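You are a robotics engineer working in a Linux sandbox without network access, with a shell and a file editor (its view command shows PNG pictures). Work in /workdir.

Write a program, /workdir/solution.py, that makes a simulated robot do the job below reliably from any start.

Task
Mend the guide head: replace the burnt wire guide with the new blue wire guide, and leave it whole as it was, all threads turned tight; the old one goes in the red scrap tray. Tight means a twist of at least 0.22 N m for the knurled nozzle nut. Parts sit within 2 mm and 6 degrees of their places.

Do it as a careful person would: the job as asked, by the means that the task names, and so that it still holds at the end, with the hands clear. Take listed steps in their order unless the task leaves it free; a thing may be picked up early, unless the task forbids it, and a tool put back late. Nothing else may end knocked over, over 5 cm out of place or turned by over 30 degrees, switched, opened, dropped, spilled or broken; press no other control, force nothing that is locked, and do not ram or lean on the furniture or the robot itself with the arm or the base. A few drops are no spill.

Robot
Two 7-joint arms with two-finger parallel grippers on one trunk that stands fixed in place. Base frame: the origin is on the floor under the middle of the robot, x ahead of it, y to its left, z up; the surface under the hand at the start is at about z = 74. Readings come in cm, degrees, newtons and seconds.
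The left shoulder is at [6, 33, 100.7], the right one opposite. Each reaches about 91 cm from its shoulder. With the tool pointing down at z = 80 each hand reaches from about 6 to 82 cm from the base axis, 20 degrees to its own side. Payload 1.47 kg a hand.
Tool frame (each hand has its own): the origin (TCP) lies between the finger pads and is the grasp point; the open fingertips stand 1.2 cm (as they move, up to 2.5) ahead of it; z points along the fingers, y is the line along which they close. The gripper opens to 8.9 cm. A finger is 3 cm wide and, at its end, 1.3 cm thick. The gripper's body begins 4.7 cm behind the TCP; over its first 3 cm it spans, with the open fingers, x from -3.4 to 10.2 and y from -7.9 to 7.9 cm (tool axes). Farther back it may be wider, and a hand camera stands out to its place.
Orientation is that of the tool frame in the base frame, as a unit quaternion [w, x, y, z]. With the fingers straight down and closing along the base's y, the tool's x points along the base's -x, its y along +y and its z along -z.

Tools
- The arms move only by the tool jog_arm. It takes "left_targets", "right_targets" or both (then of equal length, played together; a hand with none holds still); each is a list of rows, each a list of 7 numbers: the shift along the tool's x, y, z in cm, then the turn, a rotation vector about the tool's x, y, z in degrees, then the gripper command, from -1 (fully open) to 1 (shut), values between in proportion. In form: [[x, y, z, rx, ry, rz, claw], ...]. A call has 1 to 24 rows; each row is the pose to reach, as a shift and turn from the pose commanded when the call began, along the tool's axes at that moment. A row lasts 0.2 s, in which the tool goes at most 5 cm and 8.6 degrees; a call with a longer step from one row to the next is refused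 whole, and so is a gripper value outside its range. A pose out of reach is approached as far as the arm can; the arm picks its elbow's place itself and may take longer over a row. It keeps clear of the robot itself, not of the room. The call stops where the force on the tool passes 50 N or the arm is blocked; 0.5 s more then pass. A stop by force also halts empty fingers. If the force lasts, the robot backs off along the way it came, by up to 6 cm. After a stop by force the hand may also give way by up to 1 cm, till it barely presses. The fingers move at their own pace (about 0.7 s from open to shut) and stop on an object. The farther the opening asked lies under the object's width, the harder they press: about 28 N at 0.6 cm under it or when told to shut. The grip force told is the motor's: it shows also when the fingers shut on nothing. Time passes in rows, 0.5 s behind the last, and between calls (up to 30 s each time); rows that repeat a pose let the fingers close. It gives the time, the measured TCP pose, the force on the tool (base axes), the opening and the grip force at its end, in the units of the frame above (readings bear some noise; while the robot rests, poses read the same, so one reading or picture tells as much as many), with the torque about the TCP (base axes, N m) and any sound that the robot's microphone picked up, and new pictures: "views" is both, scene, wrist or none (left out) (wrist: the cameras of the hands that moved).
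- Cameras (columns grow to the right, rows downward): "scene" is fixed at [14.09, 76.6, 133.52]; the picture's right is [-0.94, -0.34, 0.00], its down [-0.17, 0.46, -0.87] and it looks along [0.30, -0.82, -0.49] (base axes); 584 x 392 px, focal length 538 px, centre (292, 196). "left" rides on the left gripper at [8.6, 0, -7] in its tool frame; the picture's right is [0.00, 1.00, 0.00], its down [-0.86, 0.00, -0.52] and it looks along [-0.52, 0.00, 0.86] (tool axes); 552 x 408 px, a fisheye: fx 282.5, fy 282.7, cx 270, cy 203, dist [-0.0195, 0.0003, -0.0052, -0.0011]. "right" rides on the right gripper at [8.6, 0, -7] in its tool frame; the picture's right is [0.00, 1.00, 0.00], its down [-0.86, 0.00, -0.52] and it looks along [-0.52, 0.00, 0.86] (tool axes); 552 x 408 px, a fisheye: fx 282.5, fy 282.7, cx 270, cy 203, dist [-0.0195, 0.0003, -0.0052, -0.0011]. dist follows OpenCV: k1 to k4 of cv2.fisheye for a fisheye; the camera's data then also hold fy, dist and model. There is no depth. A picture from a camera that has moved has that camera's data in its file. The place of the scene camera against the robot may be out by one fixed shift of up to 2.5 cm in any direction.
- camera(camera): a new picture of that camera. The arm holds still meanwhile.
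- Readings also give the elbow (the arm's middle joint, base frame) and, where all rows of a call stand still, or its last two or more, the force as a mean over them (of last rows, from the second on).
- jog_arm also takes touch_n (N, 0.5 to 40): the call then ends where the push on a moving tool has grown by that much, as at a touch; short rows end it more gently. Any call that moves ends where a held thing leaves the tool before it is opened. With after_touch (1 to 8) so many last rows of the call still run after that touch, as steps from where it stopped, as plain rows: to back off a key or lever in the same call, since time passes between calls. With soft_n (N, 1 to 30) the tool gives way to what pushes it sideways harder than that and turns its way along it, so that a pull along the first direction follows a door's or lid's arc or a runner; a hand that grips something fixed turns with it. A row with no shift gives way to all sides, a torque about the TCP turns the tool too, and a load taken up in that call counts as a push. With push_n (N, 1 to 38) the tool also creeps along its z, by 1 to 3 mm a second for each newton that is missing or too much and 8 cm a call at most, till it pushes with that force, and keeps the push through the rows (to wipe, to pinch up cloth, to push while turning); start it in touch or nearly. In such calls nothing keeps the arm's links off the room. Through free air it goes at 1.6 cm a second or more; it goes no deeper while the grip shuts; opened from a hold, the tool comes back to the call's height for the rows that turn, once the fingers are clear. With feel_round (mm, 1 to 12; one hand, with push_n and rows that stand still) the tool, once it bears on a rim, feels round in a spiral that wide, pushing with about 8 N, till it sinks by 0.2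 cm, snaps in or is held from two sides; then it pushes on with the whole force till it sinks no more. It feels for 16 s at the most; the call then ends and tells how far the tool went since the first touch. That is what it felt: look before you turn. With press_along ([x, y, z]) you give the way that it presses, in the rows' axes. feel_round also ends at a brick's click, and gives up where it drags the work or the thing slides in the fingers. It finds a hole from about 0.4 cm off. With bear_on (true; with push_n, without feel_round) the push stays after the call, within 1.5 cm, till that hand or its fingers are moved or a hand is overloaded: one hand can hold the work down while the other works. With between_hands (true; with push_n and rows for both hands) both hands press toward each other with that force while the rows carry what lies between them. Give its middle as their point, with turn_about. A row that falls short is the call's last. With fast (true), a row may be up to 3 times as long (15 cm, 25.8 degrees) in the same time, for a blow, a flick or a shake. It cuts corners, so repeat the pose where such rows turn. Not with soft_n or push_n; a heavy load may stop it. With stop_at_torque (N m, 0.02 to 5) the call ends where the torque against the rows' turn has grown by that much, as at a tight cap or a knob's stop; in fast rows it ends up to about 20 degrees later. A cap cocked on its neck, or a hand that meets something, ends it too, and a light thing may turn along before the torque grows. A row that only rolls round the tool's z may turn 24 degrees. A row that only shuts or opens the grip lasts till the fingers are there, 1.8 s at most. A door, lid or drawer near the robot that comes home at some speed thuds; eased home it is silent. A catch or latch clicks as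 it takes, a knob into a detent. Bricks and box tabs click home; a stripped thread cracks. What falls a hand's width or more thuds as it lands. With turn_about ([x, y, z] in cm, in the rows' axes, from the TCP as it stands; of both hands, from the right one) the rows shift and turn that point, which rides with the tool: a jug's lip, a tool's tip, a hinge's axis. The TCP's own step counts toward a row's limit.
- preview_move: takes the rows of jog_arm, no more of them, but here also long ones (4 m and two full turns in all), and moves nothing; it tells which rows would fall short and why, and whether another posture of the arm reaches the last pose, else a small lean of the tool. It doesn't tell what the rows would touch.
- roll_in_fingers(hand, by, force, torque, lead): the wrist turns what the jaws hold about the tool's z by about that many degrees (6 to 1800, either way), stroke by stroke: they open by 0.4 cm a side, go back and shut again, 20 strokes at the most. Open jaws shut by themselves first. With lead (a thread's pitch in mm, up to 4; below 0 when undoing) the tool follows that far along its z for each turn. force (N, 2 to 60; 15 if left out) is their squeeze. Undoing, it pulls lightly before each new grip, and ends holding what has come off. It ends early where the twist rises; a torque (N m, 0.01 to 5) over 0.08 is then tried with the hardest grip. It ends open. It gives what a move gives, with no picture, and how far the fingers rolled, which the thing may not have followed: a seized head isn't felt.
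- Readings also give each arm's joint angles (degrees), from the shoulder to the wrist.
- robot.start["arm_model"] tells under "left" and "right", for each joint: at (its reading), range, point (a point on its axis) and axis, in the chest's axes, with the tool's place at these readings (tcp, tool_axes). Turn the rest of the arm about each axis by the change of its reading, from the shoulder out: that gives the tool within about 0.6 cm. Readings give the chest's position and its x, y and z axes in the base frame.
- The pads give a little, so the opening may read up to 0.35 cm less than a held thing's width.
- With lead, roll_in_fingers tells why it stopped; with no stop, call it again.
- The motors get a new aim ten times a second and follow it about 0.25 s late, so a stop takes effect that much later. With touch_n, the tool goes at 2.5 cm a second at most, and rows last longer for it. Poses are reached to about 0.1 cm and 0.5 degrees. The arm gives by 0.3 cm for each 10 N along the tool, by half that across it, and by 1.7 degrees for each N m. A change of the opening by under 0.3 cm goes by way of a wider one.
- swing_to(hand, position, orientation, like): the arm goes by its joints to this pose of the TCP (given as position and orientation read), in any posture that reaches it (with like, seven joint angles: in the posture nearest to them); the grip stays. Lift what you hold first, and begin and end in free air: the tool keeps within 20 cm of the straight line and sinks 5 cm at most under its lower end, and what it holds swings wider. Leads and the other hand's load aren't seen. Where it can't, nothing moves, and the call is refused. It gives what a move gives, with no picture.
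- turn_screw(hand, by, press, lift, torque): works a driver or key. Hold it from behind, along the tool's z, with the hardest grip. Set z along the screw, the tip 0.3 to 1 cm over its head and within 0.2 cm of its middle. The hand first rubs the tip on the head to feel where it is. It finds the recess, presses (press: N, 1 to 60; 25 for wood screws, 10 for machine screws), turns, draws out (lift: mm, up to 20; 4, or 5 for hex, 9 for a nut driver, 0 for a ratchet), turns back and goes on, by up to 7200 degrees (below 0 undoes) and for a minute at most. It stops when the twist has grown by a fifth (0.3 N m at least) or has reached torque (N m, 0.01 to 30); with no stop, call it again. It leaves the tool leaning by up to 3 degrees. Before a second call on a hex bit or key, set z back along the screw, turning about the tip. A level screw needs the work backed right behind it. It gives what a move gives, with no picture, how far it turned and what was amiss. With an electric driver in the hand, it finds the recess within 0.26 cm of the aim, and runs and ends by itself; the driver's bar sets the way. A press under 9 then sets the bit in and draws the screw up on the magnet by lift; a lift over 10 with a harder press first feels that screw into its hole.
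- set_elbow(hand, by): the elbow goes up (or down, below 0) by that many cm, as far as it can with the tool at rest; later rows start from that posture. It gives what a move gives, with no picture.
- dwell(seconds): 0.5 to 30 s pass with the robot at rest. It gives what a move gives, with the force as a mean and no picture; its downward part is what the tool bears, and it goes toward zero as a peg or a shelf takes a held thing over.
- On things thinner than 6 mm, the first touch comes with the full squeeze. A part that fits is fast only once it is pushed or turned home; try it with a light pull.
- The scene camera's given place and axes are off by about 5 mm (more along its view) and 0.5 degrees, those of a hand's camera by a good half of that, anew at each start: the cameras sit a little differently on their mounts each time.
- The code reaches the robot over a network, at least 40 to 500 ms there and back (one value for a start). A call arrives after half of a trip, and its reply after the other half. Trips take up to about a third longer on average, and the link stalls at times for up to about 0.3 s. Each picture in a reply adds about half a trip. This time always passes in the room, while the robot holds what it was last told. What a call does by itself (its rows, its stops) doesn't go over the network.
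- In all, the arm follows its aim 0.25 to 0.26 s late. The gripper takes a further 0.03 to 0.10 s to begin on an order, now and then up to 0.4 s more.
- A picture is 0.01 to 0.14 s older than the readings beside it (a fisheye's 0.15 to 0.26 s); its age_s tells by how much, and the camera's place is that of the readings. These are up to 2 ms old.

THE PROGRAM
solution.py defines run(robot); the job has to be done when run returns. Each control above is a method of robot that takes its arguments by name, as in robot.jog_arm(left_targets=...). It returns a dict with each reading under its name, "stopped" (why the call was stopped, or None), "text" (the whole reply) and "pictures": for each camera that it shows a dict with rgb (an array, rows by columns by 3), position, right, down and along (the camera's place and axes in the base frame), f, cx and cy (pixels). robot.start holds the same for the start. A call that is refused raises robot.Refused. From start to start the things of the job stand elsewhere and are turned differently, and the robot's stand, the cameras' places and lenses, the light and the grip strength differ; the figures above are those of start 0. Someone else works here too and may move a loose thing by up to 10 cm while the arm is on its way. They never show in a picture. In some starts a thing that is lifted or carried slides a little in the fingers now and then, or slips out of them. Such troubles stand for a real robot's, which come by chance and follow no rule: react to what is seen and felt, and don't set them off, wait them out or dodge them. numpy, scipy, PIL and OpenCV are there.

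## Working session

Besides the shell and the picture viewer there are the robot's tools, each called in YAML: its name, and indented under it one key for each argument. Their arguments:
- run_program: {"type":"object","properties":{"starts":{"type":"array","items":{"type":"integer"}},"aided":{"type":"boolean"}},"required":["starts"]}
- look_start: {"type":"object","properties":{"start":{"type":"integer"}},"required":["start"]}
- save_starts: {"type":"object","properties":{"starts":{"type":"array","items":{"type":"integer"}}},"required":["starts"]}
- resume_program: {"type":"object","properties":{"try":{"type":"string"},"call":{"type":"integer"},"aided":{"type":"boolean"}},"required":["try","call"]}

Start 0 reads:
time_s: 0.0
left_position: [34.94, 30.35, 110.98]
left_orientation: [0.0, -0.001, 1.0, 0.0]
left_contact_force: [0.0, 0.5, -0.8]
left_torque: [0.02, -0.01, 0.02]
left_width: 8.89
left_finger_force: 0.1
left_joint angles: [57.3, -45.2, -31.1, 123.6, -21.7, 96.7, -148.3]
left_elbow: [-1.33, 49.38, 124.55]
right_position: [38.78, -5.48, 106.06]
right_orientation: [0.0, 0.0, 1.0, 0.0]
right_contact_force: [0.1, 0.4, -0.1]
right_torque: [0.01, 0.0, 0.01]
right_width: 8.87
right_finger_force: 0.0
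right_joint angles: [36.0, -10.1, 3.6, 112.3, 0.7, 77.7, -140.6]
right_elbow: [5.85, -32.86, 130.47]
chest position: [-0.0, -0.0, 100.7]
chest axes: [[1.0, 0.0004, 0.0], [-0.0004, 1.0, 0.0], [0.0, 0.0, 1.0]]
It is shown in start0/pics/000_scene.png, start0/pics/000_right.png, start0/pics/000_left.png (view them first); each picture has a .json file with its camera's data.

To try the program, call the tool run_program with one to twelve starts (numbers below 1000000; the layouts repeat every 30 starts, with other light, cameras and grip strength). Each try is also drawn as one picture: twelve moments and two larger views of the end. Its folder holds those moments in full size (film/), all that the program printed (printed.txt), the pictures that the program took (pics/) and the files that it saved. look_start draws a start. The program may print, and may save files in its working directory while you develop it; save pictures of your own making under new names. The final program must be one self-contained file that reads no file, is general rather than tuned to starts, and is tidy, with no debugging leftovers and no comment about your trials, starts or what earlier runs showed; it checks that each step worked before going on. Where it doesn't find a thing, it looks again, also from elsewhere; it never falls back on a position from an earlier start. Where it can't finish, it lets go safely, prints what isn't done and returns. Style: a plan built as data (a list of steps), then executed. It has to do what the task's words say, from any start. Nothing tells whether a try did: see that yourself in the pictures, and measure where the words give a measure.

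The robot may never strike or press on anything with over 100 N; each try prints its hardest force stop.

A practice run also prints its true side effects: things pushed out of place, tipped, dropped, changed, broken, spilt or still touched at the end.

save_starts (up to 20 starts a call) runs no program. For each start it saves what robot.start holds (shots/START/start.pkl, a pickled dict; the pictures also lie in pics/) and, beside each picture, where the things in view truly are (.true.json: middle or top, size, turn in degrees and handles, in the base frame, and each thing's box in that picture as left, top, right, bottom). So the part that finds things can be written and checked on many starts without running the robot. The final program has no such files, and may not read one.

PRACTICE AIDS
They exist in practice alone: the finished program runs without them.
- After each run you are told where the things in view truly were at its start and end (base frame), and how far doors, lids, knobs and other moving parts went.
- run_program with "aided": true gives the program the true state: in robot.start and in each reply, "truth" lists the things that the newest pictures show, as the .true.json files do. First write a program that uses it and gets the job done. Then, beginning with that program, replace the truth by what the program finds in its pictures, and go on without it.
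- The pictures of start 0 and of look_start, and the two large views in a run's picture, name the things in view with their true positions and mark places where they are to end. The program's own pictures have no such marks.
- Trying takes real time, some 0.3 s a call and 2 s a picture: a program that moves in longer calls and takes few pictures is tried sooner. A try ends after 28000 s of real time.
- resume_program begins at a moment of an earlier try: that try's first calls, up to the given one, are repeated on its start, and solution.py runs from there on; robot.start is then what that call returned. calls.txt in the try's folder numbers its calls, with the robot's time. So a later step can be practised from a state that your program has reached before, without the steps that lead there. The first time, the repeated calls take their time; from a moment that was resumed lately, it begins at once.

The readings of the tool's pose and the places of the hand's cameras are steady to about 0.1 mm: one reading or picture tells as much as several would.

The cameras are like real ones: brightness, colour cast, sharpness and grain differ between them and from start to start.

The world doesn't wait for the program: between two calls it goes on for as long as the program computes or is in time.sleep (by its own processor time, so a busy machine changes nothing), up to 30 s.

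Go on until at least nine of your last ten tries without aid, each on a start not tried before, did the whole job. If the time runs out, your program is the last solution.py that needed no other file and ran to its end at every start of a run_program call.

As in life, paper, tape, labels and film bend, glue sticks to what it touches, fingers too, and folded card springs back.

```bash
cd /workdir; ls -laR . | head -50; for f in start0/pics/*.json; do echo $f; cat $f; echo; done; nproc; free -g; python3 -c "import cv2, scipy, numpy; print(cv2.__version__, scipy.__version__, numpy.__version__)"; pip list 2>/dev/null
```

```text
.:
total 16
drwxr-xr-x  4 agent agent 4096 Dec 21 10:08 .
drwxr-xr-x 22 root  root  4096 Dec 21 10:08 ..
drwxr-xr-x  2 agent agent 4096 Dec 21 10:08 pics
drwxr-xr-x  3 agent agent 4096 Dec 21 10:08 start0

./pics:
total 8
drwxr-xr-x 2 agent agent 4096 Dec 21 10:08 .
drwxr-xr-x 4 agent agent 4096 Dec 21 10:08 ..

./start0:
total 12
drwxr-xr-x 3 agent agent 4096 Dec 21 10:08 .
drwxr-xr-x 4 agent agent 4096 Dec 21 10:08 ..
drwxr-xr-x 2 agent agent 4096 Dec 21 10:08 pics

./start0/pics:
total 856
drwxr-xr-x 2 agent agent   4096 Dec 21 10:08 .
drwxr-xr-x 3 agent agent   4096 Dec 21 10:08 ..
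-rw-r--r-- 1 agent agent    269 Jan  1  1970 000_left.json
-rw-r--r-- 1 agent agent 270123 Jan  1  1970 000_left.png
-rw-r--r-- 1 agent agent    270 Jan  1  1970 000_right.json
-rw-r--r-- 1 agent agent 263362 Jan  1  1970 000_right.png
-rw-r--r-- 1 agent agent    194 Jan  1  1970 000_scene.json
-rw-r--r-- 1 agent agent 318792 Jan  1  1970 000_scene.png
start0/pics/000_left.json
{"position": [26.37, 30.4, 117.92], "right": [-0.0007, 1.0, 0.0006], "down": [0.8568, 0.0003, 0.5157], "along": [0.5157, 0.001, -0.8568], "f": 282.5, "cx": 270.0, "cy": 203.0, "fy": 282.7, "dist": [-0.0195, 0.0003, -0.0052, -0.0011], "model": "fisheye", "age_s": 0.192}
start0/pics/000_right.json
{"position": [30.07, -5.53, 113.13], "right": [-0.0005, 1.0, 0.0002], "down": [0.8565, 0.0003, 0.5161], "along": [0.5161, 0.0004, -0.8565], "f": 282.5, "cx": 270.0, "cy": 203.0, "fy": 282.7, "dist": [-0.0195, 0.0003, -0.0052, -0.0011], "model": "fisheye", "age_s": 0.24}
start0/pics/000_scene.json
{"position": [14.09, 76.6, 133.52], "right": [-0.9388, -0.3446, 0.0], "down": [-0.1687, 0.4596, -0.872], "along": [0.3005, -0.8186, -0.4896], "f": 538.5, "cx": 292.0, "cy": 196.0, "age_s": 0.04}
2
               total        used        free      shared  buff/cache   available
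Mem:               3           0           3           0           0           3
Swap:              0           0           0
4.12.0 1.16.1 2.3.5
```

View /workdir/start0/pics/000_scene.png

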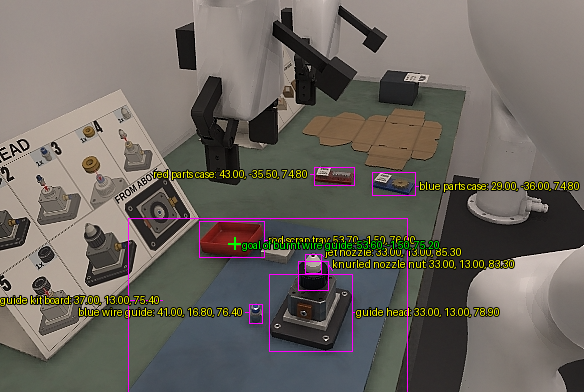

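View /workdir/start0/pics/000_right.png

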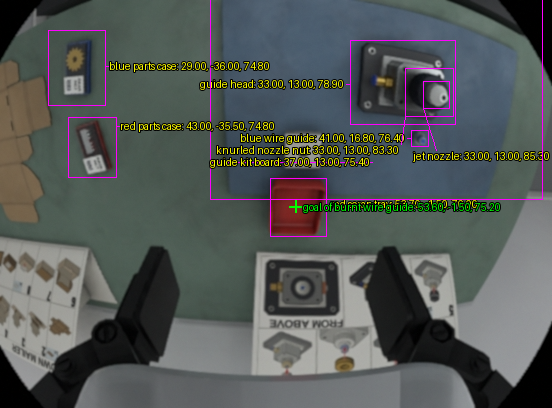

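View /workdir/start0/pics/000_left.png

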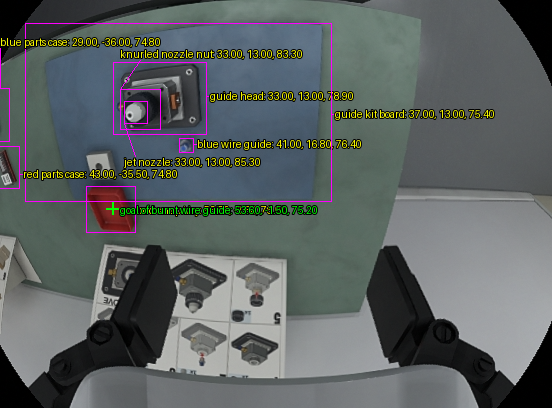

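save_starts:
  starts: [0,1,2,3,4,5,6,7,8,9,10,11,12,13,14,15,16,17,18,19]

```text
shots/0: start.pkl, pics/000_scene.true.json, pics/000_right.true.json, pics/000_left.true.json
shots/1: start.pkl, pics/000_scene.true.json, pics/000_right.true.json, pics/000_left.true.json
shots/2: start.pkl, pics/000_scene.true.json, pics/000_right.true.json, pics/000_left.true.json
shots/3: start.pkl, pics/000_scene.true.json, pics/000_right.true.json, pics/000_left.true.json
shots/4: start.pkl, pics/000_scene.true.json, pics/000_right.true.json, pics/000_left.true.json
shots/5: start.pkl, pics/000_scene.true.json, pics/000_right.true.json, pics/000_left.true.json
shots/6: start.pkl, pics/000_scene.true.json, pics/000_right.true.json, pics/000_left.true.json
shots/7: start.pkl, pics/000_scene.true.json, pics/000_right.true.json, pics/000_left.true.json
shots/8: start.pkl, pics/000_scene.true.json, pics/000_right.true.json, pics/000_left.true.json
shots/9: start.pkl, pics/000_scene.true.json, pics/000_right.true.json, pics/000_left.true.json
shots/10: start.pkl, pics/000_scene.true.json, pics/000_right.true.json, pics/000_left.true.json
shots/11: start.pkl, pics/000_scene.true.json, pics/000_right.true.json, pics/000_left.true.json
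shots/12: start.pkl, pics/000_scene.true.json, pics/000_right.true.json, pics/000_left.true.json
shots/13: start.pkl, pics/000_scene.true.json, pics/000_right.true.json, pics/000_left.true.json
shots/14: start.pkl, pics/000_scene.true.json, pics/000_right.true.json, pics/000_left.true.json
shots/15: start.pkl, pics/000_scene.true.json, pics/000_right.true.json, pics/000_left.true.json
shots/16: start.pkl, pics/000_scene.true.json, pics/000_right.true.json, pics/000_left.true.json
shots/17: start.pkl, pics/000_scene.true.json, pics/000_right.true.json, pics/000_left.true.json
shots/18: start.pkl, pics/000_scene.true.json, pics/000_right.true.json, pics/000_left.true.json
shots/19: start.pkl, pics/000_scene.true.json, pics/000_right.true.json, pics/000_left.true.json
```

look_start:
  start: 1

```text
time_s: 0.0
left_position: [41.22, 21.08, 105.75]
left_orientation: [0.001, -0.001, 1.0, 0.0]
left_contact_force: [-0.3, 0.4, 0.1]
left_torque: [-0.02, 0.04, -0.02]
left_width: 8.89
left_finger_force: 0.0
left_joint angles: [84.0, -36.4, -48.5, 121.3, -26.5, 85.2, -135.9]
left_elbow: [8.65, 48.05, 126.4]
right_position: [36.54, -14.12, 108.14]
right_orientation: [0.0, 0.0, 1.0, 0.0]
right_contact_force: [0.7, 0.1, -0.3]
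right_torque: [-0.01, 0.02, 0.02]
right_width: 8.9
right_finger_force: 0.1
right_joint angles: [59.2, -25.3, -21.5, 120.6, -9.1, 83.2, -139.3]
right_elbow: [3.38, -40.7, 129.25]
chest position: [-0.01, 0.0, 100.68]
chest axes: [[1.0, 0.0004, 0.0], [-0.0004, 1.0, 0.0], [0.0, 0.0, 1.0]]
pictures: runs/002_start1/pics/000_scene.png, runs/002_start1/pics/000_right.png, runs/002_start1/pics/000_left.png
```

```bash
cd /workdir; ls -R shots/0 runs; for f in shots/0/pics/*.true.json; do echo $f; cat $f; echo; done; python3 -c "
import pickle
d=pickle.load(open('shots/0/start.pkl','rb'))
for k,v in d.items():
    if k=='pictures':
        for c,p in v.items(): print(c,{a:(b if a!='rgb' else b.shape) for a,b in p.items()})
    else: print(k,repr(v))
"
```

```text
runs:
002_start1

runs/002_start1:
pics

runs/002_start1/pics:
000_left.json
000_left.png
000_right.json
000_right.png
000_scene.json
000_scene.png

shots/0:
pics
start.pkl

shots/0/pics:
000_left.json
000_left.png
000_left.true.json
000_right.json
000_right.png
000_right.true.json
000_scene.json
000_scene.png
000_scene.true.json
shots/0/pics/000_left.true.json
{"time_s": 0.0, "things": [{"name": "blue wire guide", "centre": [41.0, 16.8, 76.4], "size": [2.0, 2.0, 2.9], "yaw": -138.0, "tilt": 0, "foot_top_z": [75.0, 77.9], "box": [179, 138, 193, 152]}, {"name": "jet nozzle", "centre": [33.0, 13.0, 85.3], "size": [3.2, 3.2, 2.8], "yaw": -90.0, "tilt": 0, "foot_top_z": [83.9, 86.7], "box": [124, 101, 147, 123]}, {"name": "knurled nozzle nut", "centre": [33.0, 13.0, 83.3], "size": [4.4, 4.4, 2.6], "yaw": -90.0, "tilt": 0, "foot_top_z": [82.0, 84.5], "box": [120, 89, 160, 129]}, {"name": "red scrap tray", "top": [53.6, -1.5, 75.2], "size": [9.0, 7.0], "yaw": -2.0}, {"name": "red scrap tray", "centre": [53.7, -1.5, 76.0], "size":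 [10.0, 8.0, 2.5], "yaw": -2.0, "tilt": 9, "foot_top_z": [74.0, 78.0], "box": [86, 186, 135, 232]}, {"name": "guide head", "centre": [33.0, 13.0, 78.9], "size": [13.0, 10.0, 7.8], "yaw": -90.0, "tilt": 0, "foot_top_z": [75.0, 82.8], "box": [113, 62, 206, 134]}, {"name": "guide kit board", "centre": [37.0, 13.0, 75.4], "size": [50.0, 30.0, 2.8], "yaw": -90.0, "tilt": 0, "foot_top_z": [74.0, 76.8], "box": [25, 23, 331, 201]}, {"name": "red parts case", "centre": [43.0, -35.5, 74.8], "size": [8.8, 5.0, 1.7], "yaw": 7.0, "tilt": 0, "foot_top_z": [74.0, 75.7], "box": [-9, 146, 19, 188]}, {"name": "blue parts case", "centre": [29.0, -36.0, 74.8], "size": [8.8, 5.0, 1.7], "yaw": -8.0, "tilt": 0, "foot_top_z": [74.0, 75.7], "box": [-24, 88, 9, 141]}]}
shots/0/pics/000_right.true.json
{"time_s": 0.0, "things": [{"name": "blue wire guide", "centre": [41.0, 16.8, 76.4], "size": [2.0, 2.0, 2.9], "yaw": -138.0, "tilt": 0, "foot_top_z": [75.0, 77.9], "box": [411, 130, 428, 146]}, {"name": "jet nozzle", "centre": [33.0, 13.0, 85.3], "size": [3.2, 3.2, 2.8], "yaw": -90.0, "tilt": 0, "foot_top_z": [83.9, 86.7], "box": [423, 81, 449, 108]}, {"name": "knurled nozzle nut", "centre": [33.0, 13.0, 83.3], "size": [4.4, 4.4, 2.6], "yaw": -90.0, "tilt": 0, "foot_top_z": [82.0, 84.5], "box": [405, 68, 453, 116]}, {"name": "red scrap tray", "top": [53.6, -1.5, 75.2], "size": [9.0, 7.0], "yaw": -2.0}, {"name": "red scrap tray", "centre": [53.7, -1.5, 76.0], "size": [10.0, 8.0, 2.5], "yaw": -2.0, "tilt": 9, "foot_top_z": [74.0, 78.0], "box": [270, 178, 326, 236]}, {"name": "guide head", "centre": [33.0, 13.0, 78.9], "size": [13.0, 10.0, 7.8], "yaw": -90.0, "tilt": 0, "foot_top_z": [75.0, 82.8], "box": [350, 40, 455, 124]}, {"name": "guide kit board", "centre": [37.0, 13.0, 75.4], "size": [50.0, 30.0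, 2.8], "yaw": -90.0, "tilt": 0, "foot_top_z": [74.0, 76.8], "box": [210, -4, 542, 199]}, {"name": "red parts case", "centre": [43.0, -35.5, 74.8], "size": [8.8, 5.0, 1.7], "yaw": 7.0, "tilt": 0, "foot_top_z": [74.0, 75.7], "box": [68, 117, 116, 177]}, {"name": "blue parts case", "centre": [29.0, -36.0, 74.8], "size": [8.8, 5.0, 1.7], "yaw": -8.0, "tilt": 0, "foot_top_z": [74.0, 75.7], "box": [48, 30, 105, 105]}]}
shots/0/pics/000_scene.true.json
{"time_s": 0.0, "things": [{"name": "blue wire guide", "centre": [41.0, 16.8, 76.4], "size": [2.0, 2.0, 2.9], "yaw": -138.0, "tilt": 0, "foot_top_z": [75.0, 77.9], "box": [249, 304, 262, 323]}, {"name": "jet nozzle", "centre": [33.0, 13.0, 85.3], "size": [3.2, 3.2, 2.8], "yaw": -90.0, "tilt": 0, "foot_top_z": [83.9, 86.7], "box": [305, 254, 321, 273]}, {"name": "knurled nozzle nut", "centre": [33.0, 13.0, 83.3], "size": [4.4, 4.4, 2.6], "yaw": -90.0, "tilt": 0, "foot_top_z": [82.0, 84.5], "box": [298, 261, 328, 290]}, {"name": "red scrap tray", "top": [53.6, -1.5, 75.2], "size": [9.0, 7.0], "yaw": -2.0}, {"name": "red scrap tray", "centre": [53.7, -1.5, 76.0], "size": [10.0, 8.0, 2.5], "yaw": -2.0, "tilt": 9, "foot_top_z": [74.0, 78.0], "box": [199, 221, 264, 257]}, {"name": "guide head", "centre": [33.0, 13.0, 78.9], "size": [13.0, 10.0, 7.8], "yaw": -90.0, "tilt": 0, "foot_top_z": [75.0, 82.8], "box": [269, 274, 352, 351]}, {"name": "guide kit board", "centre": [37.0, 13.0, 75.4], "size": [50.0, 30.0, 2.8], "yaw": -90.0, "tilt": 0, "foot_top_z": [74.0, 76.8], "box": [128, 218, 407, 392]}, {"name": "red parts case", "centre": [43.0, -35.5, 74.8], "size": [8.8, 5.0, 1.7], "yaw": 7.0, "tilt": 0, "foot_top_z": [74.0, 75.7], "box": [314, 167, 354, 185]}, {"name": "blue parts case", "centre": [29.0, -36.0, 74.8], "size": [8.8, 5.0,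 1.7], "yaw": -8.0, "tilt": 0, "foot_top_z": [74.0, 75.7], "box": [372, 172, 415, 195]}]}
stopped None
text 'time_s: 0.0\nleft_position: [34.94, 30.35, 110.98]\nleft_orientation: [0.0, -0.001, 1.0, 0.0]\nleft_contact_force: [0.0, 0.5, -0.8]\nleft_torque: [0.02, -0.01, 0.02]\nleft_width: 8.89\nleft_finger_force: 0.1\nleft_joint angles: [57.3, -45.2, -31.1, 123.6, -21.7, 96.7, -148.3]\nleft_elbow: [-1.33, 49.38, 124.55]\nright_position: [38.78, -5.48, 106.06]\nright_orientation: [0.0, 0.0, 1.0, 0.0]\nright_contact_force: [0.1, 0.4, -0.1]\nright_torque: [0.01, 0.0, 0.01]\nright_width: 8.87\nright_finger_force: 0.0\nright_joint angles: [36.0, -10.1, 3.6, 112.3, 0.7, 77.7, -140.6]\nright_elbow: [5.85, -32.86, 130.47]\nchest position: [-0.0, -0.0, 100.7]\nchest axes: [[1.0, 0.0004, 0.0], [-0.0004, 1.0, 0.0], [0.0, 0.0, 1.0]]'
time_s 0.0
left_position [34.94, 30.35, 110.98]
left_orientation [0.0, -0.001, 1.0, 0.0]
left_contact_force [0.0, 0.5, -0.8]
left_torque [0.02, -0.01, 0.02]
left_width 8.89
left_finger_force 0.1
left_joint angles [57.3, -45.2, -31.1, 123.6, -21.7, 96.7, -148.3]
left_elbow [-1.33, 49.38, 124.55]
right_position [38.78, -5.48, 106.06]
right_orientation [0.0, 0.0, 1.0, 0.0]
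right_contact_force [0.1, 0.4, -0.1]
right_torque [0.01, 0.0, 0.01]
right_width 8.87
right_finger_force 0.0
right_joint angles [36.0, -10.1, 3.6, 112.3, 0.7, 77.7, -140.6]
right_elbow [5.85, -32.86, 130.47]
chest position [-0.0, -0.0, 100.7]
chest axes [[1.0, 0.0004, 0.0], [-0.0004, 1.0, 0.0], [0.0, 0.0, 1.0]]
scene {'position': array([ 14.09,  76.6 , 133.52]), 'right': array([-0.9388, -0.3446,  0.    ]), 'down': array([-0.1687,  0.4596, -0.872 ]), 'along': array([ 0.3005, -0.8186, -0.4896]), 'f': 538.5, 'cx': 292.0, 'cy': 196.0, 'age_s': 0.04, 'rgb': (392, 584, 3)}
right {'position': array([ 30.07,  -5.53, 113.13]), 'right': array([-5.e-04,  1.e+00,  2.e-04]), 'down': array([8.565e-01, 3.000e-04, 5.161e-01]), 'along': array([ 5.161e-01,  4.000e-04, -8.565e-01]), 'f': 282.5, 'cx': 270.0, 'cy': 203.0, 'fy': 282.7, 'dist': array([-0.0195,  0.0003, -0.0052, -0.0011]), 'model': 'fisheye', 'age_s': 0.24, 'rgb': (408, 552, 3)}
left {'position': array([ 26.37,  30.4 , 117.92]), 'right': array([-7.e-04,  1.e+00,  6.e-04]), 'down': array([8.568e-01, 3.000e-04, 5.157e-01]), 'along': array([ 0.5157,  0.001 , -0.8568]), 'f': 282.5, 'cx': 270.0, 'cy': 203.0, 'fy': 282.7, 'dist': array([-0.0195,  0.0003, -0.0052, -0.0011]), 'model': 'fisheye', 'age_s': 0.192, 'rgb': (408, 552, 3)}
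arm_model {'left': {'at': [57.34, -45.21, -31.08, 123.58, -21.66, 96.73, -148.29], 'range': [[-175.0, 175.0], [-116.0, 118.0], [-175.0, 175.0], [-3.0, 181.0], [-175.0, 175.0], [-95.0, 178.0], [-175.0, 175.0]], 'point': [[6.0, 33.0, 0.0], [6.0, 33.0, 0.0], [-5.22, 50.51, 20.64], [-1.23, 49.3, 23.83], [28.5, 34.31, 34.98], [28.5, 34.31, 34.98], [34.97, 30.33, 25.28]], 'axis': [[0.0, 0.0, -1.0], [0.8418, 0.5397, 0.0], [0.383, -0.5974, -0.7045], [0.5247, 0.7684, -0.3663], [-0.8452, 0.5216, -0.1167], [0.5251, 0.851, 0.0002], [0.0003, -0.0005, 1.0]], 'slides': [False, False, False, False, False, False, False], 'tcp': [34.96, 30.33, 10.3], 'tool_axes': [[-1.0, -0.0007, 0.0003], [-0.0007, 1.0, 0.0005], [-0.0003, 0.0005, -1.0]]}, 'right': {'at': [35.99, -10.07, 3.64, 112.33, 0.65, 77.72, -140.59], 'range': [[-175.0, 175.0], [-116.0, 118.0], [-175.0, 175.0], [-3.0, 181.0], [-175.0, 175.0], [-95.0, 178.0], [-175.0, 175.0]], 'point': [[6.0, -33.0, 0.0], [6.0, -33.0, 0.0], [1.85, -36.01, 28.85], [5.83, -32.71, 29.76], [32.9, -10.34, 30.05], [32.9, -10.34, 30.05], [38.77, -5.51, 20.35]], 'axis': [[0.0, 0.0, 1.0], [-0.5876, 0.8091, 0.0], [-0.1415, -0.1028, 0.9846], [-0.637, 0.7708, -0.0111], [0.7547, 0.6206, -0.2127], [-0.6351, 0.7724, 0.0], [0.0, 0.0001, -1.0]], 'slides': [False, False, False, False, False, False, False], 'tcp': [38.77, -5.51, 5.37], 'tool_axes': [[-1.0, -0.0004, 0.0], [-0.0004, 1.0, 0.0001], [0.0, 0.0001, -1.0]]}}
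```

```bash
cd /workdir; cat > tab.py <<'E'
import json,pickle,sys,glob,os
for s in sorted(int(x) for x in os.listdir('shots')):
    T={}
    for c in ['scene','left','right']:
        for t in json.load(open(f'shots/{s}/pics/000_{c}.true.json'))['things']:
            if 'centre' in t: T[t['name']]=t
    d=pickle.load(open(f'shots/{s}/start.pkl','rb'))
    print(s,'L',d['left_position'],'R',d['right_position'], 'scene', d['pictures']['scene']['position'])
    print('   ',' | '.join(f"{n[:14]} {t['centre']} y{t['yaw']} t{t['tilt']}" for n,t in T.items() if 'case' not in n))
E
python3 tab.py
python3 -c "
from PIL import Image
for c in ['scene','left','right']:
    im=Image.open(f'shots/0/pics/000_{c}.png'); im.resize((im.width*3,im.height*3),Image.LANCZOS).save(f'/tmp/s0_{c}.png')
"
```

```text
0 L [34.94, 30.35, 110.98] R [38.78, -5.48, 106.06] scene [ 14.09  76.6  133.52]
    blue wire guid [41.0, 16.8, 76.4] y-138.0 t0 | jet nozzle [33.0, 13.0, 85.3] y-90.0 t0 | knurled nozzle [33.0, 13.0, 83.3] y-90.0 t0 | red scrap tray [53.7, -1.5, 76.0] y-2.0 t9 | guide head [33.0, 13.0, 78.9] y-90.0 t0 | guide kit boar [37.0, 13.0, 75.4] y-90.0 t0
1 L [41.22, 21.08, 105.75] R [36.54, -14.12, 108.14] scene [ -7.35 -24.05 155.23]
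    blue wire guid [51.5, -5.4, 76.4] y108.0 t0 | jet nozzle [33.0, 8.0, 85.3] y-90.0 t0 | knurled nozzle [33.0, 8.0, 83.3] y-90.0 t0 | guide head [33.0, 8.0, 78.9] y-90.0 t0 | red scrap tray [34.2, -5.9, 76.2] y75.0 t0 | guide kit boar [37.0, 8.0, 75.4] y-90.0 t0 | guide head lea [69.7, 17.8, 87.3] y-97.0 t0
2 L [43.11, 16.82, 105.64] R [43.77, -24.63, 109.08] scene [  3.78 -39.93 159.64]
    blue wire guid [50.4, -3.7, 76.4] y100.0 t0 | jet nozzle [33.0, 3.0, 85.3] y-90.0 t0 | knurled nozzle [33.0, 3.0, 83.3] y-90.0 t0 | guide head [33.0, 3.0, 78.9] y-90.0 t0 | guide kit boar [37.0, 3.0, 75.4] y-90.0 t0 | guide head lea [69.2, 8.3, 87.3] y-90.0 t0 | red scrap tray [31.0, -14.0, 76.2] y-90.0 t0
3 L [36.09, 15.21, 115.16] R [36.65, -13.76, 114.82] scene [ 86.16 -52.14 157.04]
    blue wire guid [68.6, 3.1, 76.4] y-23.0 t0 | jet nozzle [67.2, -6.4, 85.3] y-45.0 t0 | knurled nozzle [67.2, -6.4, 83.3] y-45.0 t0
4 L [39.03, 24.86, 110.0] R [36.01, -15.4, 110.93] scene [ 23.36  13.06 170.33]
    blue wire guid [47.8, -1.1, 76.4] y-76.0 t0 | jet nozzle [38.0, 8.0, 85.3] y-90.0 t0 | knurled nozzle [38.0, 8.0, 83.3] y-90.0 t0 | guide head [38.0, 8.0, 78.9] y-90.0 t0 | guide kit boar [42.0, 8.0, 75.4] y-90.0 t0 | red scrap tray [57.9, -6.8, 76.1] y-120.0 t9
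5 L [35.73, 15.99, 113.09] R [37.48, -11.4, 109.31] scene [ 21.   -13.53 172.06]
    blue wire guid [45.5, 8.2, 76.4] y-2.0 t0 | jet nozzle [33.0, 8.0, 85.3] y-90.0 t0 | knurled nozzle [33.0, 8.0, 83.3] y-90.0 t0 | red scrap tray [42.6, -14.9, 76.2] y-127.0 t0 | guide head [33.0, 8.0, 78.9] y-90.0 t0 | guide kit boar [37.0, 8.0, 75.4] y-90.0 t0 | guide head lea [69.0, 20.0, 87.3] y-84.0 t0
6 L [36.71, 13.59, 112.78] R [37.3, -11.89, 113.6] scene [ 21.49 -66.33 184.27]
    blue wire guid [53.1, -0.9, 76.4] y-175.0 t0 | jet nozzle [38.0, 3.0, 85.3] y-90.0 t0 | knurled nozzle [38.0, 3.0, 83.3] y-90.0 t0 | guide head [38.0, 3.0, 78.9] y-90.0 t0 | red scrap tray [36.5, -10.6, 76.2] y-86.0 t0 | guide kit boar [42.0, 3.0, 75.4] y-90.0 t0
7 L [38.4, 25.85, 108.4] R [38.2, -8.57, 107.25] scene [ 35.73 -46.99 141.01]
    blue wire guid [58.8, -2.9, 76.4] y-172.0 t0 | jet nozzle [43.0, 13.0, 85.3] y-90.0 t0 | knurled nozzle [43.0, 13.0, 83.3] y-90.0 t0 | red scrap tray [44.9, -1.6, 76.2] y-132.0 t0 | guide head [43.0, 13.0, 78.9] y-90.0 t0 | guide kit boar [47.0, 13.0, 75.4] y-90.0 t0
8 L [38.54, 25.61, 110.77] R [37.26, -12.06, 107.15] scene [ 25.94 -47.58 148.27]
    blue wire guid [43.5, 8.2, 76.4] y17.0 t0 | jet nozzle [33.0, 8.0, 85.3] y-90.0 t0 | knurled nozzle [33.0, 8.0, 83.3] y-90.0 t0 | red scrap tray [34.8, -8.7, 76.2] y30.0 t0 | guide head [33.0, 8.0, 78.9] y-90.0 t0 | guide kit boar [37.0, 8.0, 75.4] y-90.0 t0
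9 L [41.88, 19.77, 107.53] R [36.26, -14.72, 109.17] scene [ 18.13  -2.2  171.04]
    blue wire guid [34.3, -8.3, 76.4] y178.0 t0 | jet nozzle [33.0, 8.0, 85.3] y-90.0 t0 | knurled nozzle [33.0, 8.0, 83.3] y-90.0 t0 | guide head [33.0, 8.0, 78.9] y-90.0 t0 | guide kit boar [37.0, 8.0, 75.4] y-90.0 t0 | red scrap tray [53.1, -4.6, 76.1] y108.0 t9 | guide head lea [75.6, 4.2, 87.3] y-91.0 t0
10 L [34.98, 17.58, 114.71] R [36.87, -13.28, 112.83] scene [ 19.63  56.   153.48]
    blue wire guid [38.4, -5.8, 76.4] y-107.0 t0 | jet nozzle [33.0, 8.0, 85.3] y-90.0 t0 | knurled nozzle [33.0, 8.0, 83.3] y-90.0 t0 | red scrap tray [31.0, -9.0, 76.2] y-90.0 t0 | guide head [33.0, 8.0, 78.9] y-90.0 t0 | guide kit boar [37.0, 8.0, 75.4] y-90.0 t0
11 L [34.45, 18.59, 114.36] R [42.92, -17.31, 107.72] scene [ -3.42 -29.4  153.6 ]
    blue wire guid [47.0, -10.8, 76.4] y-144.0 t0 | jet nozzle [33.0, 8.0, 85.3] y-90.0 t0 | knurled nozzle [33.0, 8.0, 83.3] y-90.0 t0 | red scrap tray [34.4, -9.0, 76.2] y168.0 t0 | guide head [33.0, 8.0, 78.9] y-90.0 t0 | guide head lea [68.4, -1.7, 87.3] y-96.0 t0 | guide kit boar [37.0, 8.0, 75.4] y-90.0 t0
12 L [33.82, 19.79, 114.06] R [38.55, -6.93, 113.32] scene [ 21.19  70.97 136.47]
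    blue wire guid [38.2, 2.6, 76.4] y140.0 t0 | jet nozzle [33.0, 13.0, 85.3] y-90.0 t0 | knurled nozzle [33.0, 13.0, 83.3] y-90.0 t0 | guide head [33.0, 13.0, 78.9] y-90.0 t0 | red scrap tray [41.6, -7.8, 76.2] y159.0 t0 | guide kit boar [37.0, 13.0, 75.4] y-90.0 t0
13 L [42.83, 17.56, 106.42] R [42.35, -25.02, 105.83] scene [ -5.56 -43.14 153.12]
    blue wire guid [49.1, -10.3, 76.4] y-102.0 t0 | jet nozzle [33.0, 3.0, 85.3] y-90.0 t0 | knurled nozzle [33.0, 3.0, 83.3] y-90.0 t0 | guide head [33.0, 3.0, 78.9] y-90.0 t0 | red scrap tray [31.0, -14.0, 76.2] y-90.0 t0 | guide kit boar [37.0, 3.0, 75.4] y-90.0 t0 | guide head lea [73.1, 2.1, 87.3] y-94.0 t0
14 L [35.35, 16.84, 111.08] R [35.94, -15.6, 112.17] scene [ 18.35  55.61 142.43]
    blue wire guid [45.8, 5.8, 76.4] y-39.0 t0 | jet nozzle [38.0, 8.0, 85.3] y-90.0 t0 | knurled nozzle [38.0, 8.0, 83.3] y-90.0 t0 | guide head [38.0, 8.0, 78.9] y-90.0 t0 | red scrap tray [46.6, -15.6, 76.2] y-145.0 t0 | guide kit boar [42.0, 8.0, 75.4] y-90.0 t0
15 L [36.1, 15.19, 110.46] R [37.47, -11.41, 110.37] scene [ 17.56  68.61 144.31]
    blue wire guid [38.3, -13.0, 76.4] y5.0 t0 | jet nozzle [33.0, 8.0, 85.3] y-90.0 t0 | knurled nozzle [33.0, 8.0, 83.3] y-90.0 t0 | guide head [33.0, 8.0, 78.9] y-90.0 t0 | red scrap tray [34.8, -4.8, 76.2] y-175.0 t0 | guide kit boar [37.0, 8.0, 75.4] y-90.0 t0 | guide head lea [70.8, 15.1, 87.3] y-92.0 t0
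16 L [39.37, 36.09, 108.91] R [46.27, -1.22, 111.1] scene [ 10.46  90.14 171.99]
    blue wire guid [37.4, 22.5, 76.4] y-109.0 t0 | jet nozzle [38.0, 13.0, 85.3] y-90.0 t0 | knurled nozzle [38.0, 13.0, 83.3] y-90.0 t0 | red scrap tray [37.9, -1.6, 76.2] y45.0 t0 | guide head [38.0, 13.0, 78.9] y-90.0 t0 | guide kit boar [42.0, 13.0, 75.4] y-90.0 t0
17 L [44.32, 13.41, 105.89] R [39.17, -24.6, 108.53] scene [  7.8   70.09 120.84]
    blue wire guid [41.1, 2.0, 76.4] y40.0 t0 | jet nozzle [33.0, -2.0, 85.3] y-90.0 t0 | knurled nozzle [33.0, -2.0, 83.3] y-90.0 t0 | red scrap tray [40.0, -22.6, 76.2] y-40.0 t0 | guide head lea [68.6, 11.7, 87.3] y-83.0 t0 | guide head [33.0, -2.0, 78.9] y-90.0 t0 | guide kit boar [37.0, -2.0, 75.4] y-90.0 t0
18 L [39.47, 43.7, 110.73] R [39.1, 2.29, 111.71] scene [-12.75 -27.85 138.49]
    blue wire guid [24.9, 15.7, 76.4] y64.0 t0 | jet nozzle [33.0, 18.0, 85.3] y-90.0 t0 | knurled nozzle [33.0, 18.0, 83.3] y-90.0 t0 | guide head [33.0, 18.0, 78.9] y-90.0 t0 | red scrap tray [47.0, 17.1, 76.2] y-89.0 t0 | guide kit boar [37.0, 18.0, 75.4] y-90.0 t0
19 L [36.32, 14.61, 110.45] R [41.46, -20.56, 107.42] scene [  3.36  86.38 151.9 ]
    blue wire guid [45.9, -17.1, 76.4] y167.0 t0 | jet nozzle [38.0, 3.0, 85.3] y-90.0 t0 | knurled nozzle [38.0, 3.0, 83.3] y-90.0 t0 | red scrap tray [36.0, -14.0, 76.2] y-90.0 t0 | guide head [38.0, 3.0, 78.9] y-90.0 t0 | guide kit boar [42.0, 3.0, 75.4] y-90.0 t0 | guide head lea [74.0, -2.1, 87.3] y-89.0 t0
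```

View /tmp/s0_scene.png

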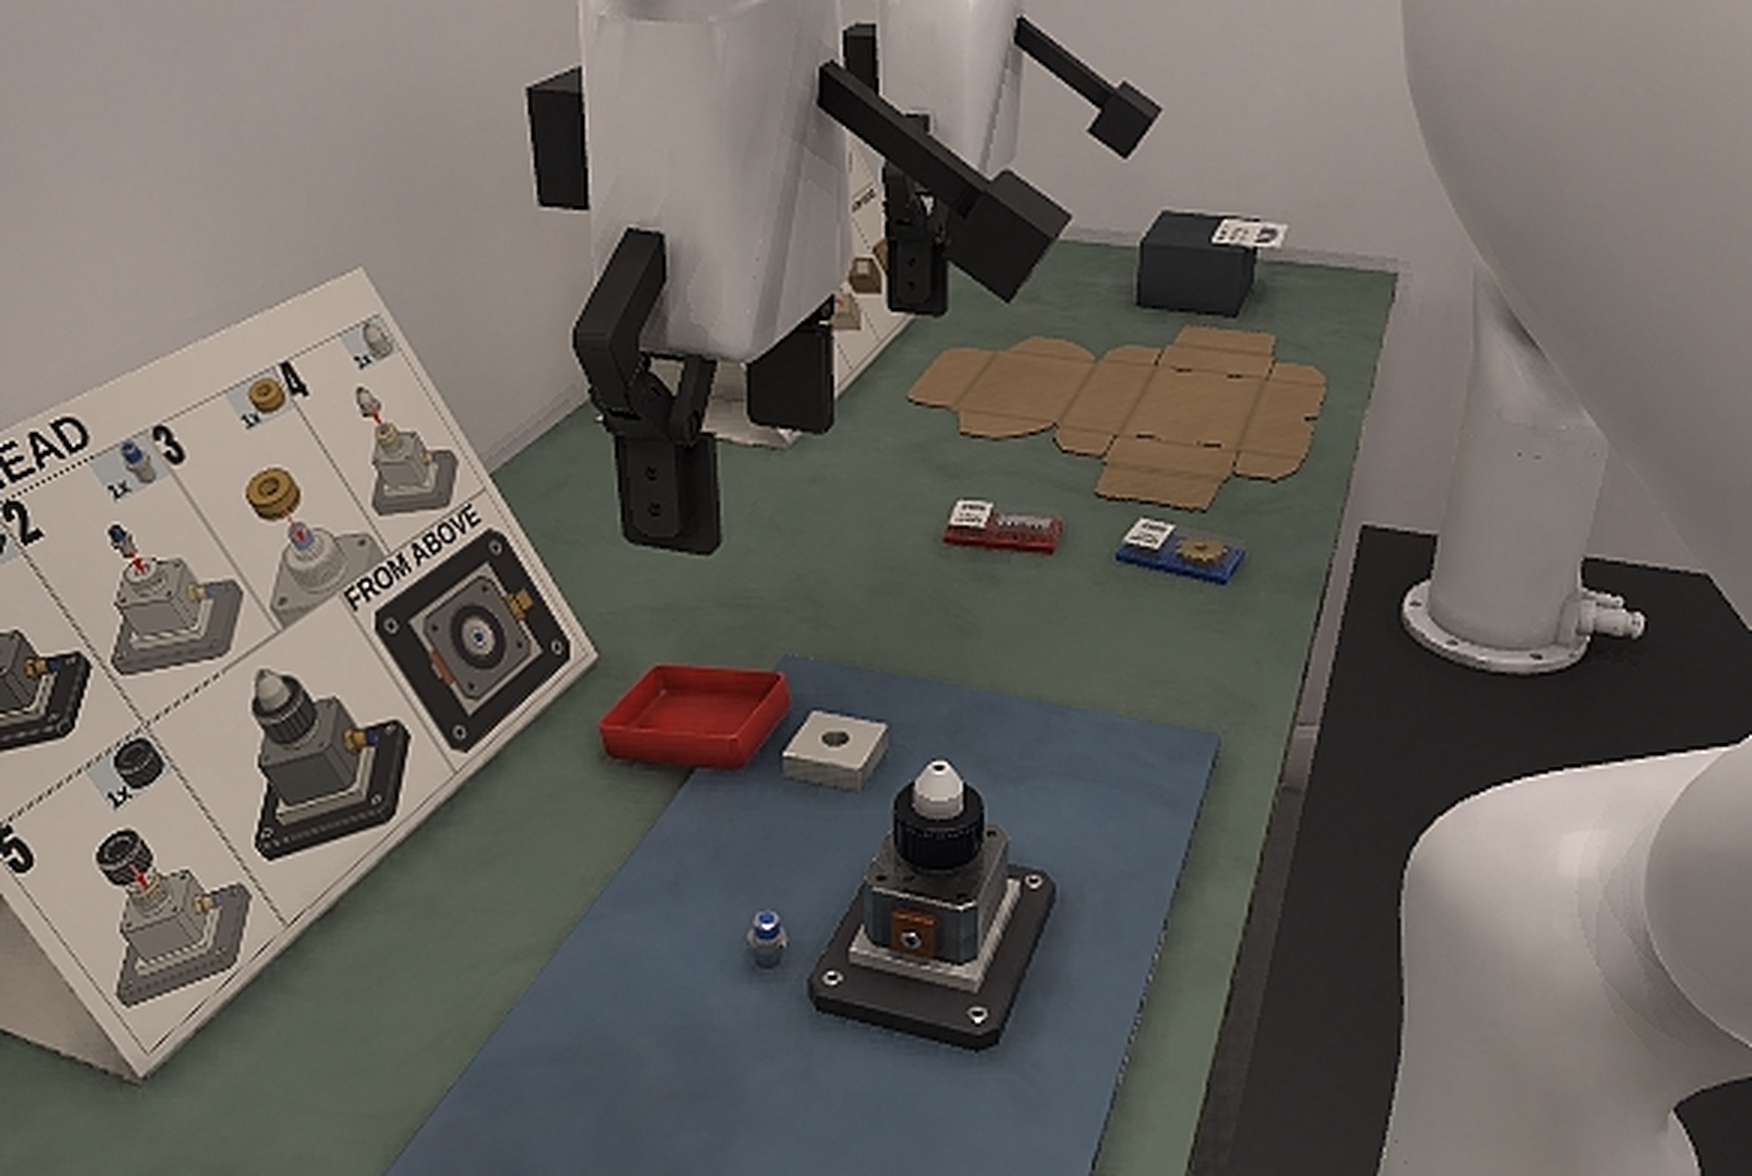

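save_starts:
  starts: [20,21,22,23,24,25,26,27,28,29]

```text
shots/20: start.pkl, pics/000_scene.true.json, pics/000_right.true.json, pics/000_left.true.json
shots/21: start.pkl, pics/000_scene.true.json, pics/000_right.true.json, pics/000_left.true.json
shots/22: start.pkl, pics/000_scene.true.json, pics/000_right.true.json, pics/000_left.true.json
shots/23: start.pkl, pics/000_scene.true.json, pics/000_right.true.json, pics/000_left.true.json
shots/24: start.pkl, pics/000_scene.true.json, pics/000_right.true.json, pics/000_left.true.json
shots/25: start.pkl, pics/000_scene.true.json, pics/000_right.true.json, pics/000_left.true.json
shots/26: start.pkl, pics/000_scene.true.json, pics/000_right.true.json, pics/000_left.true.json
shots/27: start.pkl, pics/000_scene.true.json, pics/000_right.true.json, pics/000_left.true.json
shots/28: start.pkl, pics/000_scene.true.json, pics/000_right.true.json, pics/000_left.true.json
shots/29: start.pkl, pics/000_scene.true.json, pics/000_right.true.json, pics/000_left.true.json
```

```bash
cd /workdir; python3 tab.py | tail -20; cat > mont.py <<'E'
import sys
from PIL import Image, ImageDraw
def mont(files,out,cols=3,scale=1.0,labels=None):
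    ims=[Image.open(f).convert('RGB') if isinstance(f,str) else f for f in files]
    w=int(max(i.width for i in ims)*scale);h=int(max(i.height for i in ims)*scale)
    rows=(len(ims)+cols-1)//cols
    M=Image.new('RGB',(w*cols,h*rows))
    for k,i in enumerate(ims):
        j=i.resize((int(i.width*scale),int(i.height*scale)),Image.LANCZOS)
        ImageDraw.Draw(j).text((4,4),labels[k] if labels else (files[k][-30:] if isinstance(files[k],str) else str(k)),fill=(255,255,0))
        M.paste(j,((k%cols)*w,(k//cols)*h))
    M.save(out)
if __name__=='__main__':
    mont(sys.argv[4:],sys.argv[1],int(sys.argv[2]),float(sys.argv[3]))
E
python3 mont.py /tmp/m1.png 3 1 $(for s in 1 2 3 4; do for c in scene left right; do echo shots/$s/pics/000_$c.png; done; done)
```

```text
20 L [35.06, 17.42, 114.73] R [45.15, -10.23, 104.37] scene [ 47.73 -64.28 138.94]
    blue wire guid [67.4, 3.3, 76.4] y34.0 t0 | jet nozzle [53.0, 8.0, 85.3] y-90.0 t0 | knurled nozzle [53.0, 8.0, 83.3] y-90.0 t0 | red scrap tray [51.0, -9.0, 76.2] y-90.0 t0 | guide head [53.0, 8.0, 78.9] y-90.0 t0 | guide kit boar [57.0, 8.0, 75.4] y-90.0 t0
21 L [40.48, 28.71, 107.94] R [39.06, -2.84, 107.17] scene [ -8.81 -18.78 145.76]
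    blue wire guid [46.5, 11.2, 76.4] y-23.0 t0 | jet nozzle [38.0, 18.0, 85.3] y-90.0 t0 | knurled nozzle [38.0, 18.0, 83.3] y-90.0 t0 | guide head [38.0, 18.0, 78.9] y-90.0 t0 | red scrap tray [47.6, -4.9, 76.2] y-134.0 t0 | guide kit boar [42.0, 18.0, 75.4] y-90.0 t0 | guide head lea [75.1, 6.2, 87.3] y-104.0 t0
22 L [44.39, 13.08, 104.86] R [40.44, -22.55, 108.09] scene [ 14.86  51.23 138.97]
    blue wire guid [55.9, -8.4, 76.4] y-80.0 t0 | jet nozzle [38.0, 3.0, 85.3] y-90.0 t0 | knurled nozzle [38.0, 3.0, 83.3] y-90.0 t0 | guide head [38.0, 3.0, 78.9] y-90.0 t0 | guide kit boar [42.0, 3.0, 75.4] y-90.0 t0 | red scrap tray [45.5, -18.0, 76.2] y-7.0 t0 | guide head lea [71.1, -4.7, 87.3] y-92.0 t0
23 L [38.3, 25.97, 110.29] R [38.0, -9.49, 111.34] scene [  2.06  39.05 162.21]
    blue wire guid [29.9, 9.6, 76.4] y15.0 t0 | jet nozzle [38.0, 8.0, 85.3] y-90.0 t0 | knurled nozzle [38.0, 8.0, 83.3] y-90.0 t0 | red scrap tray [40.4, -10.4, 76.2] y80.0 t0 | guide head [38.0, 8.0, 78.9] y-90.0 t0 | guide kit boar [42.0, 8.0, 75.4] y-90.0 t0
24 L [40.16, 23.0, 106.57] R [36.98, -12.89, 115.3] scene [ 26.34 -52.56 138.99]
    blue wire guid [56.2, -1.0, 76.4] y102.0 t0 | jet nozzle [53.0, 8.0, 85.3] y-90.0 t0 | knurled nozzle [53.0, 8.0, 83.3] y-90.0 t0 | guide head [53.0, 8.0, 78.9] y-90.0 t0 | guide kit boar [57.0, 8.0, 75.4] y-90.0 t0 | red scrap tray [51.0, -9.0, 76.2] y-90.0 t0
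25 L [35.41, 29.8, 111.84] R [31.93, -2.64, 113.77] scene [ 22.52 -49.51 142.1 ]
    blue wire guid [48.5, 8.9, 76.4] y135.0 t0 | jet nozzle [33.0, 18.0, 85.3] y-90.0 t0 | knurled nozzle [33.0, 18.0, 83.3] y-90.0 t0 | guide head [33.0, 18.0, 78.9] y-90.0 t0 | red scrap tray [37.3, 1.2, 76.2] y-92.0 t0 | guide kit boar [37.0, 18.0, 75.4] y-90.0 t0
26 L [36.65, 13.75, 113.19] R [35.26, -17.05, 110.96] scene [ 28.52  59.74 148.05]
    blue wire guid [41.1, -6.3, 76.4] y50.0 t0 | jet nozzle [33.0, 3.0, 85.3] y-90.0 t0 | knurled nozzle [33.0, 3.0, 83.3] y-90.0 t0 | guide head [33.0, 3.0, 78.9] y-90.0 t0 | guide kit boar [37.0, 3.0, 75.4] y-90.0 t0 | red scrap tray [51.7, -6.7, 76.2] y18.0 t0
27 L [38.68, 6.08, 106.03] R [36.38, -28.61, 110.18] scene [ 25.09 -77.45 133.61]
    blue wire guid [54.0, -10.7, 76.4] y76.0 t0 | jet nozzle [38.0, -2.0, 85.3] y-90.0 t0 | knurled nozzle [38.0, -2.0, 83.3] y-90.0 t0 | guide head [38.0, -2.0, 78.9] y-90.0 t0 | guide kit boar [42.0, -2.0, 75.4] y-90.0 t0 | red scrap tray [51.5, -25.0, 76.2] y-136.0 t0
28 L [45.58, 8.02, 104.56] R [41.89, -19.64, 105.33] scene [ 18.78 -77.25 132.3 ]
    blue wire guid [41.5, -5.4, 76.4] y-84.0 t0 | jet nozzle [33.0, -2.0, 85.3] y-90.0 t0 | knurled nozzle [33.0, -2.0, 83.3] y-90.0 t0 | guide head [33.0, -2.0, 78.9] y-90.0 t0 | red scrap tray [54.1, -16.7, 76.0] y-77.0 t8 | guide kit boar [37.0, -2.0, 75.4] y-90.0 t0 | guide head lea [70.8, -14.2, 87.3] y-88.0 t0
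29 L [47.03, 46.55, 108.63] R [46.18, -2.93, 110.51] scene [ 24.62  23.37 177.47]
    blue wire guid [52.7, 5.4, 76.4] y-77.0 t0 | jet nozzle [38.0, 18.0, 85.3] y-90.0 t0 | knurled nozzle [38.0, 18.0, 83.3] y-90.0 t0 | red scrap tray [36.0, 1.0, 76.2] y-90.0 t0 | guide head [38.0, 18.0, 78.9] y-90.0 t0 | guide kit boar [42.0, 18.0, 75.4] y-90.0 t0 | guide head lea [77.8, 9.8, 87.3] y-83.0 t0
```

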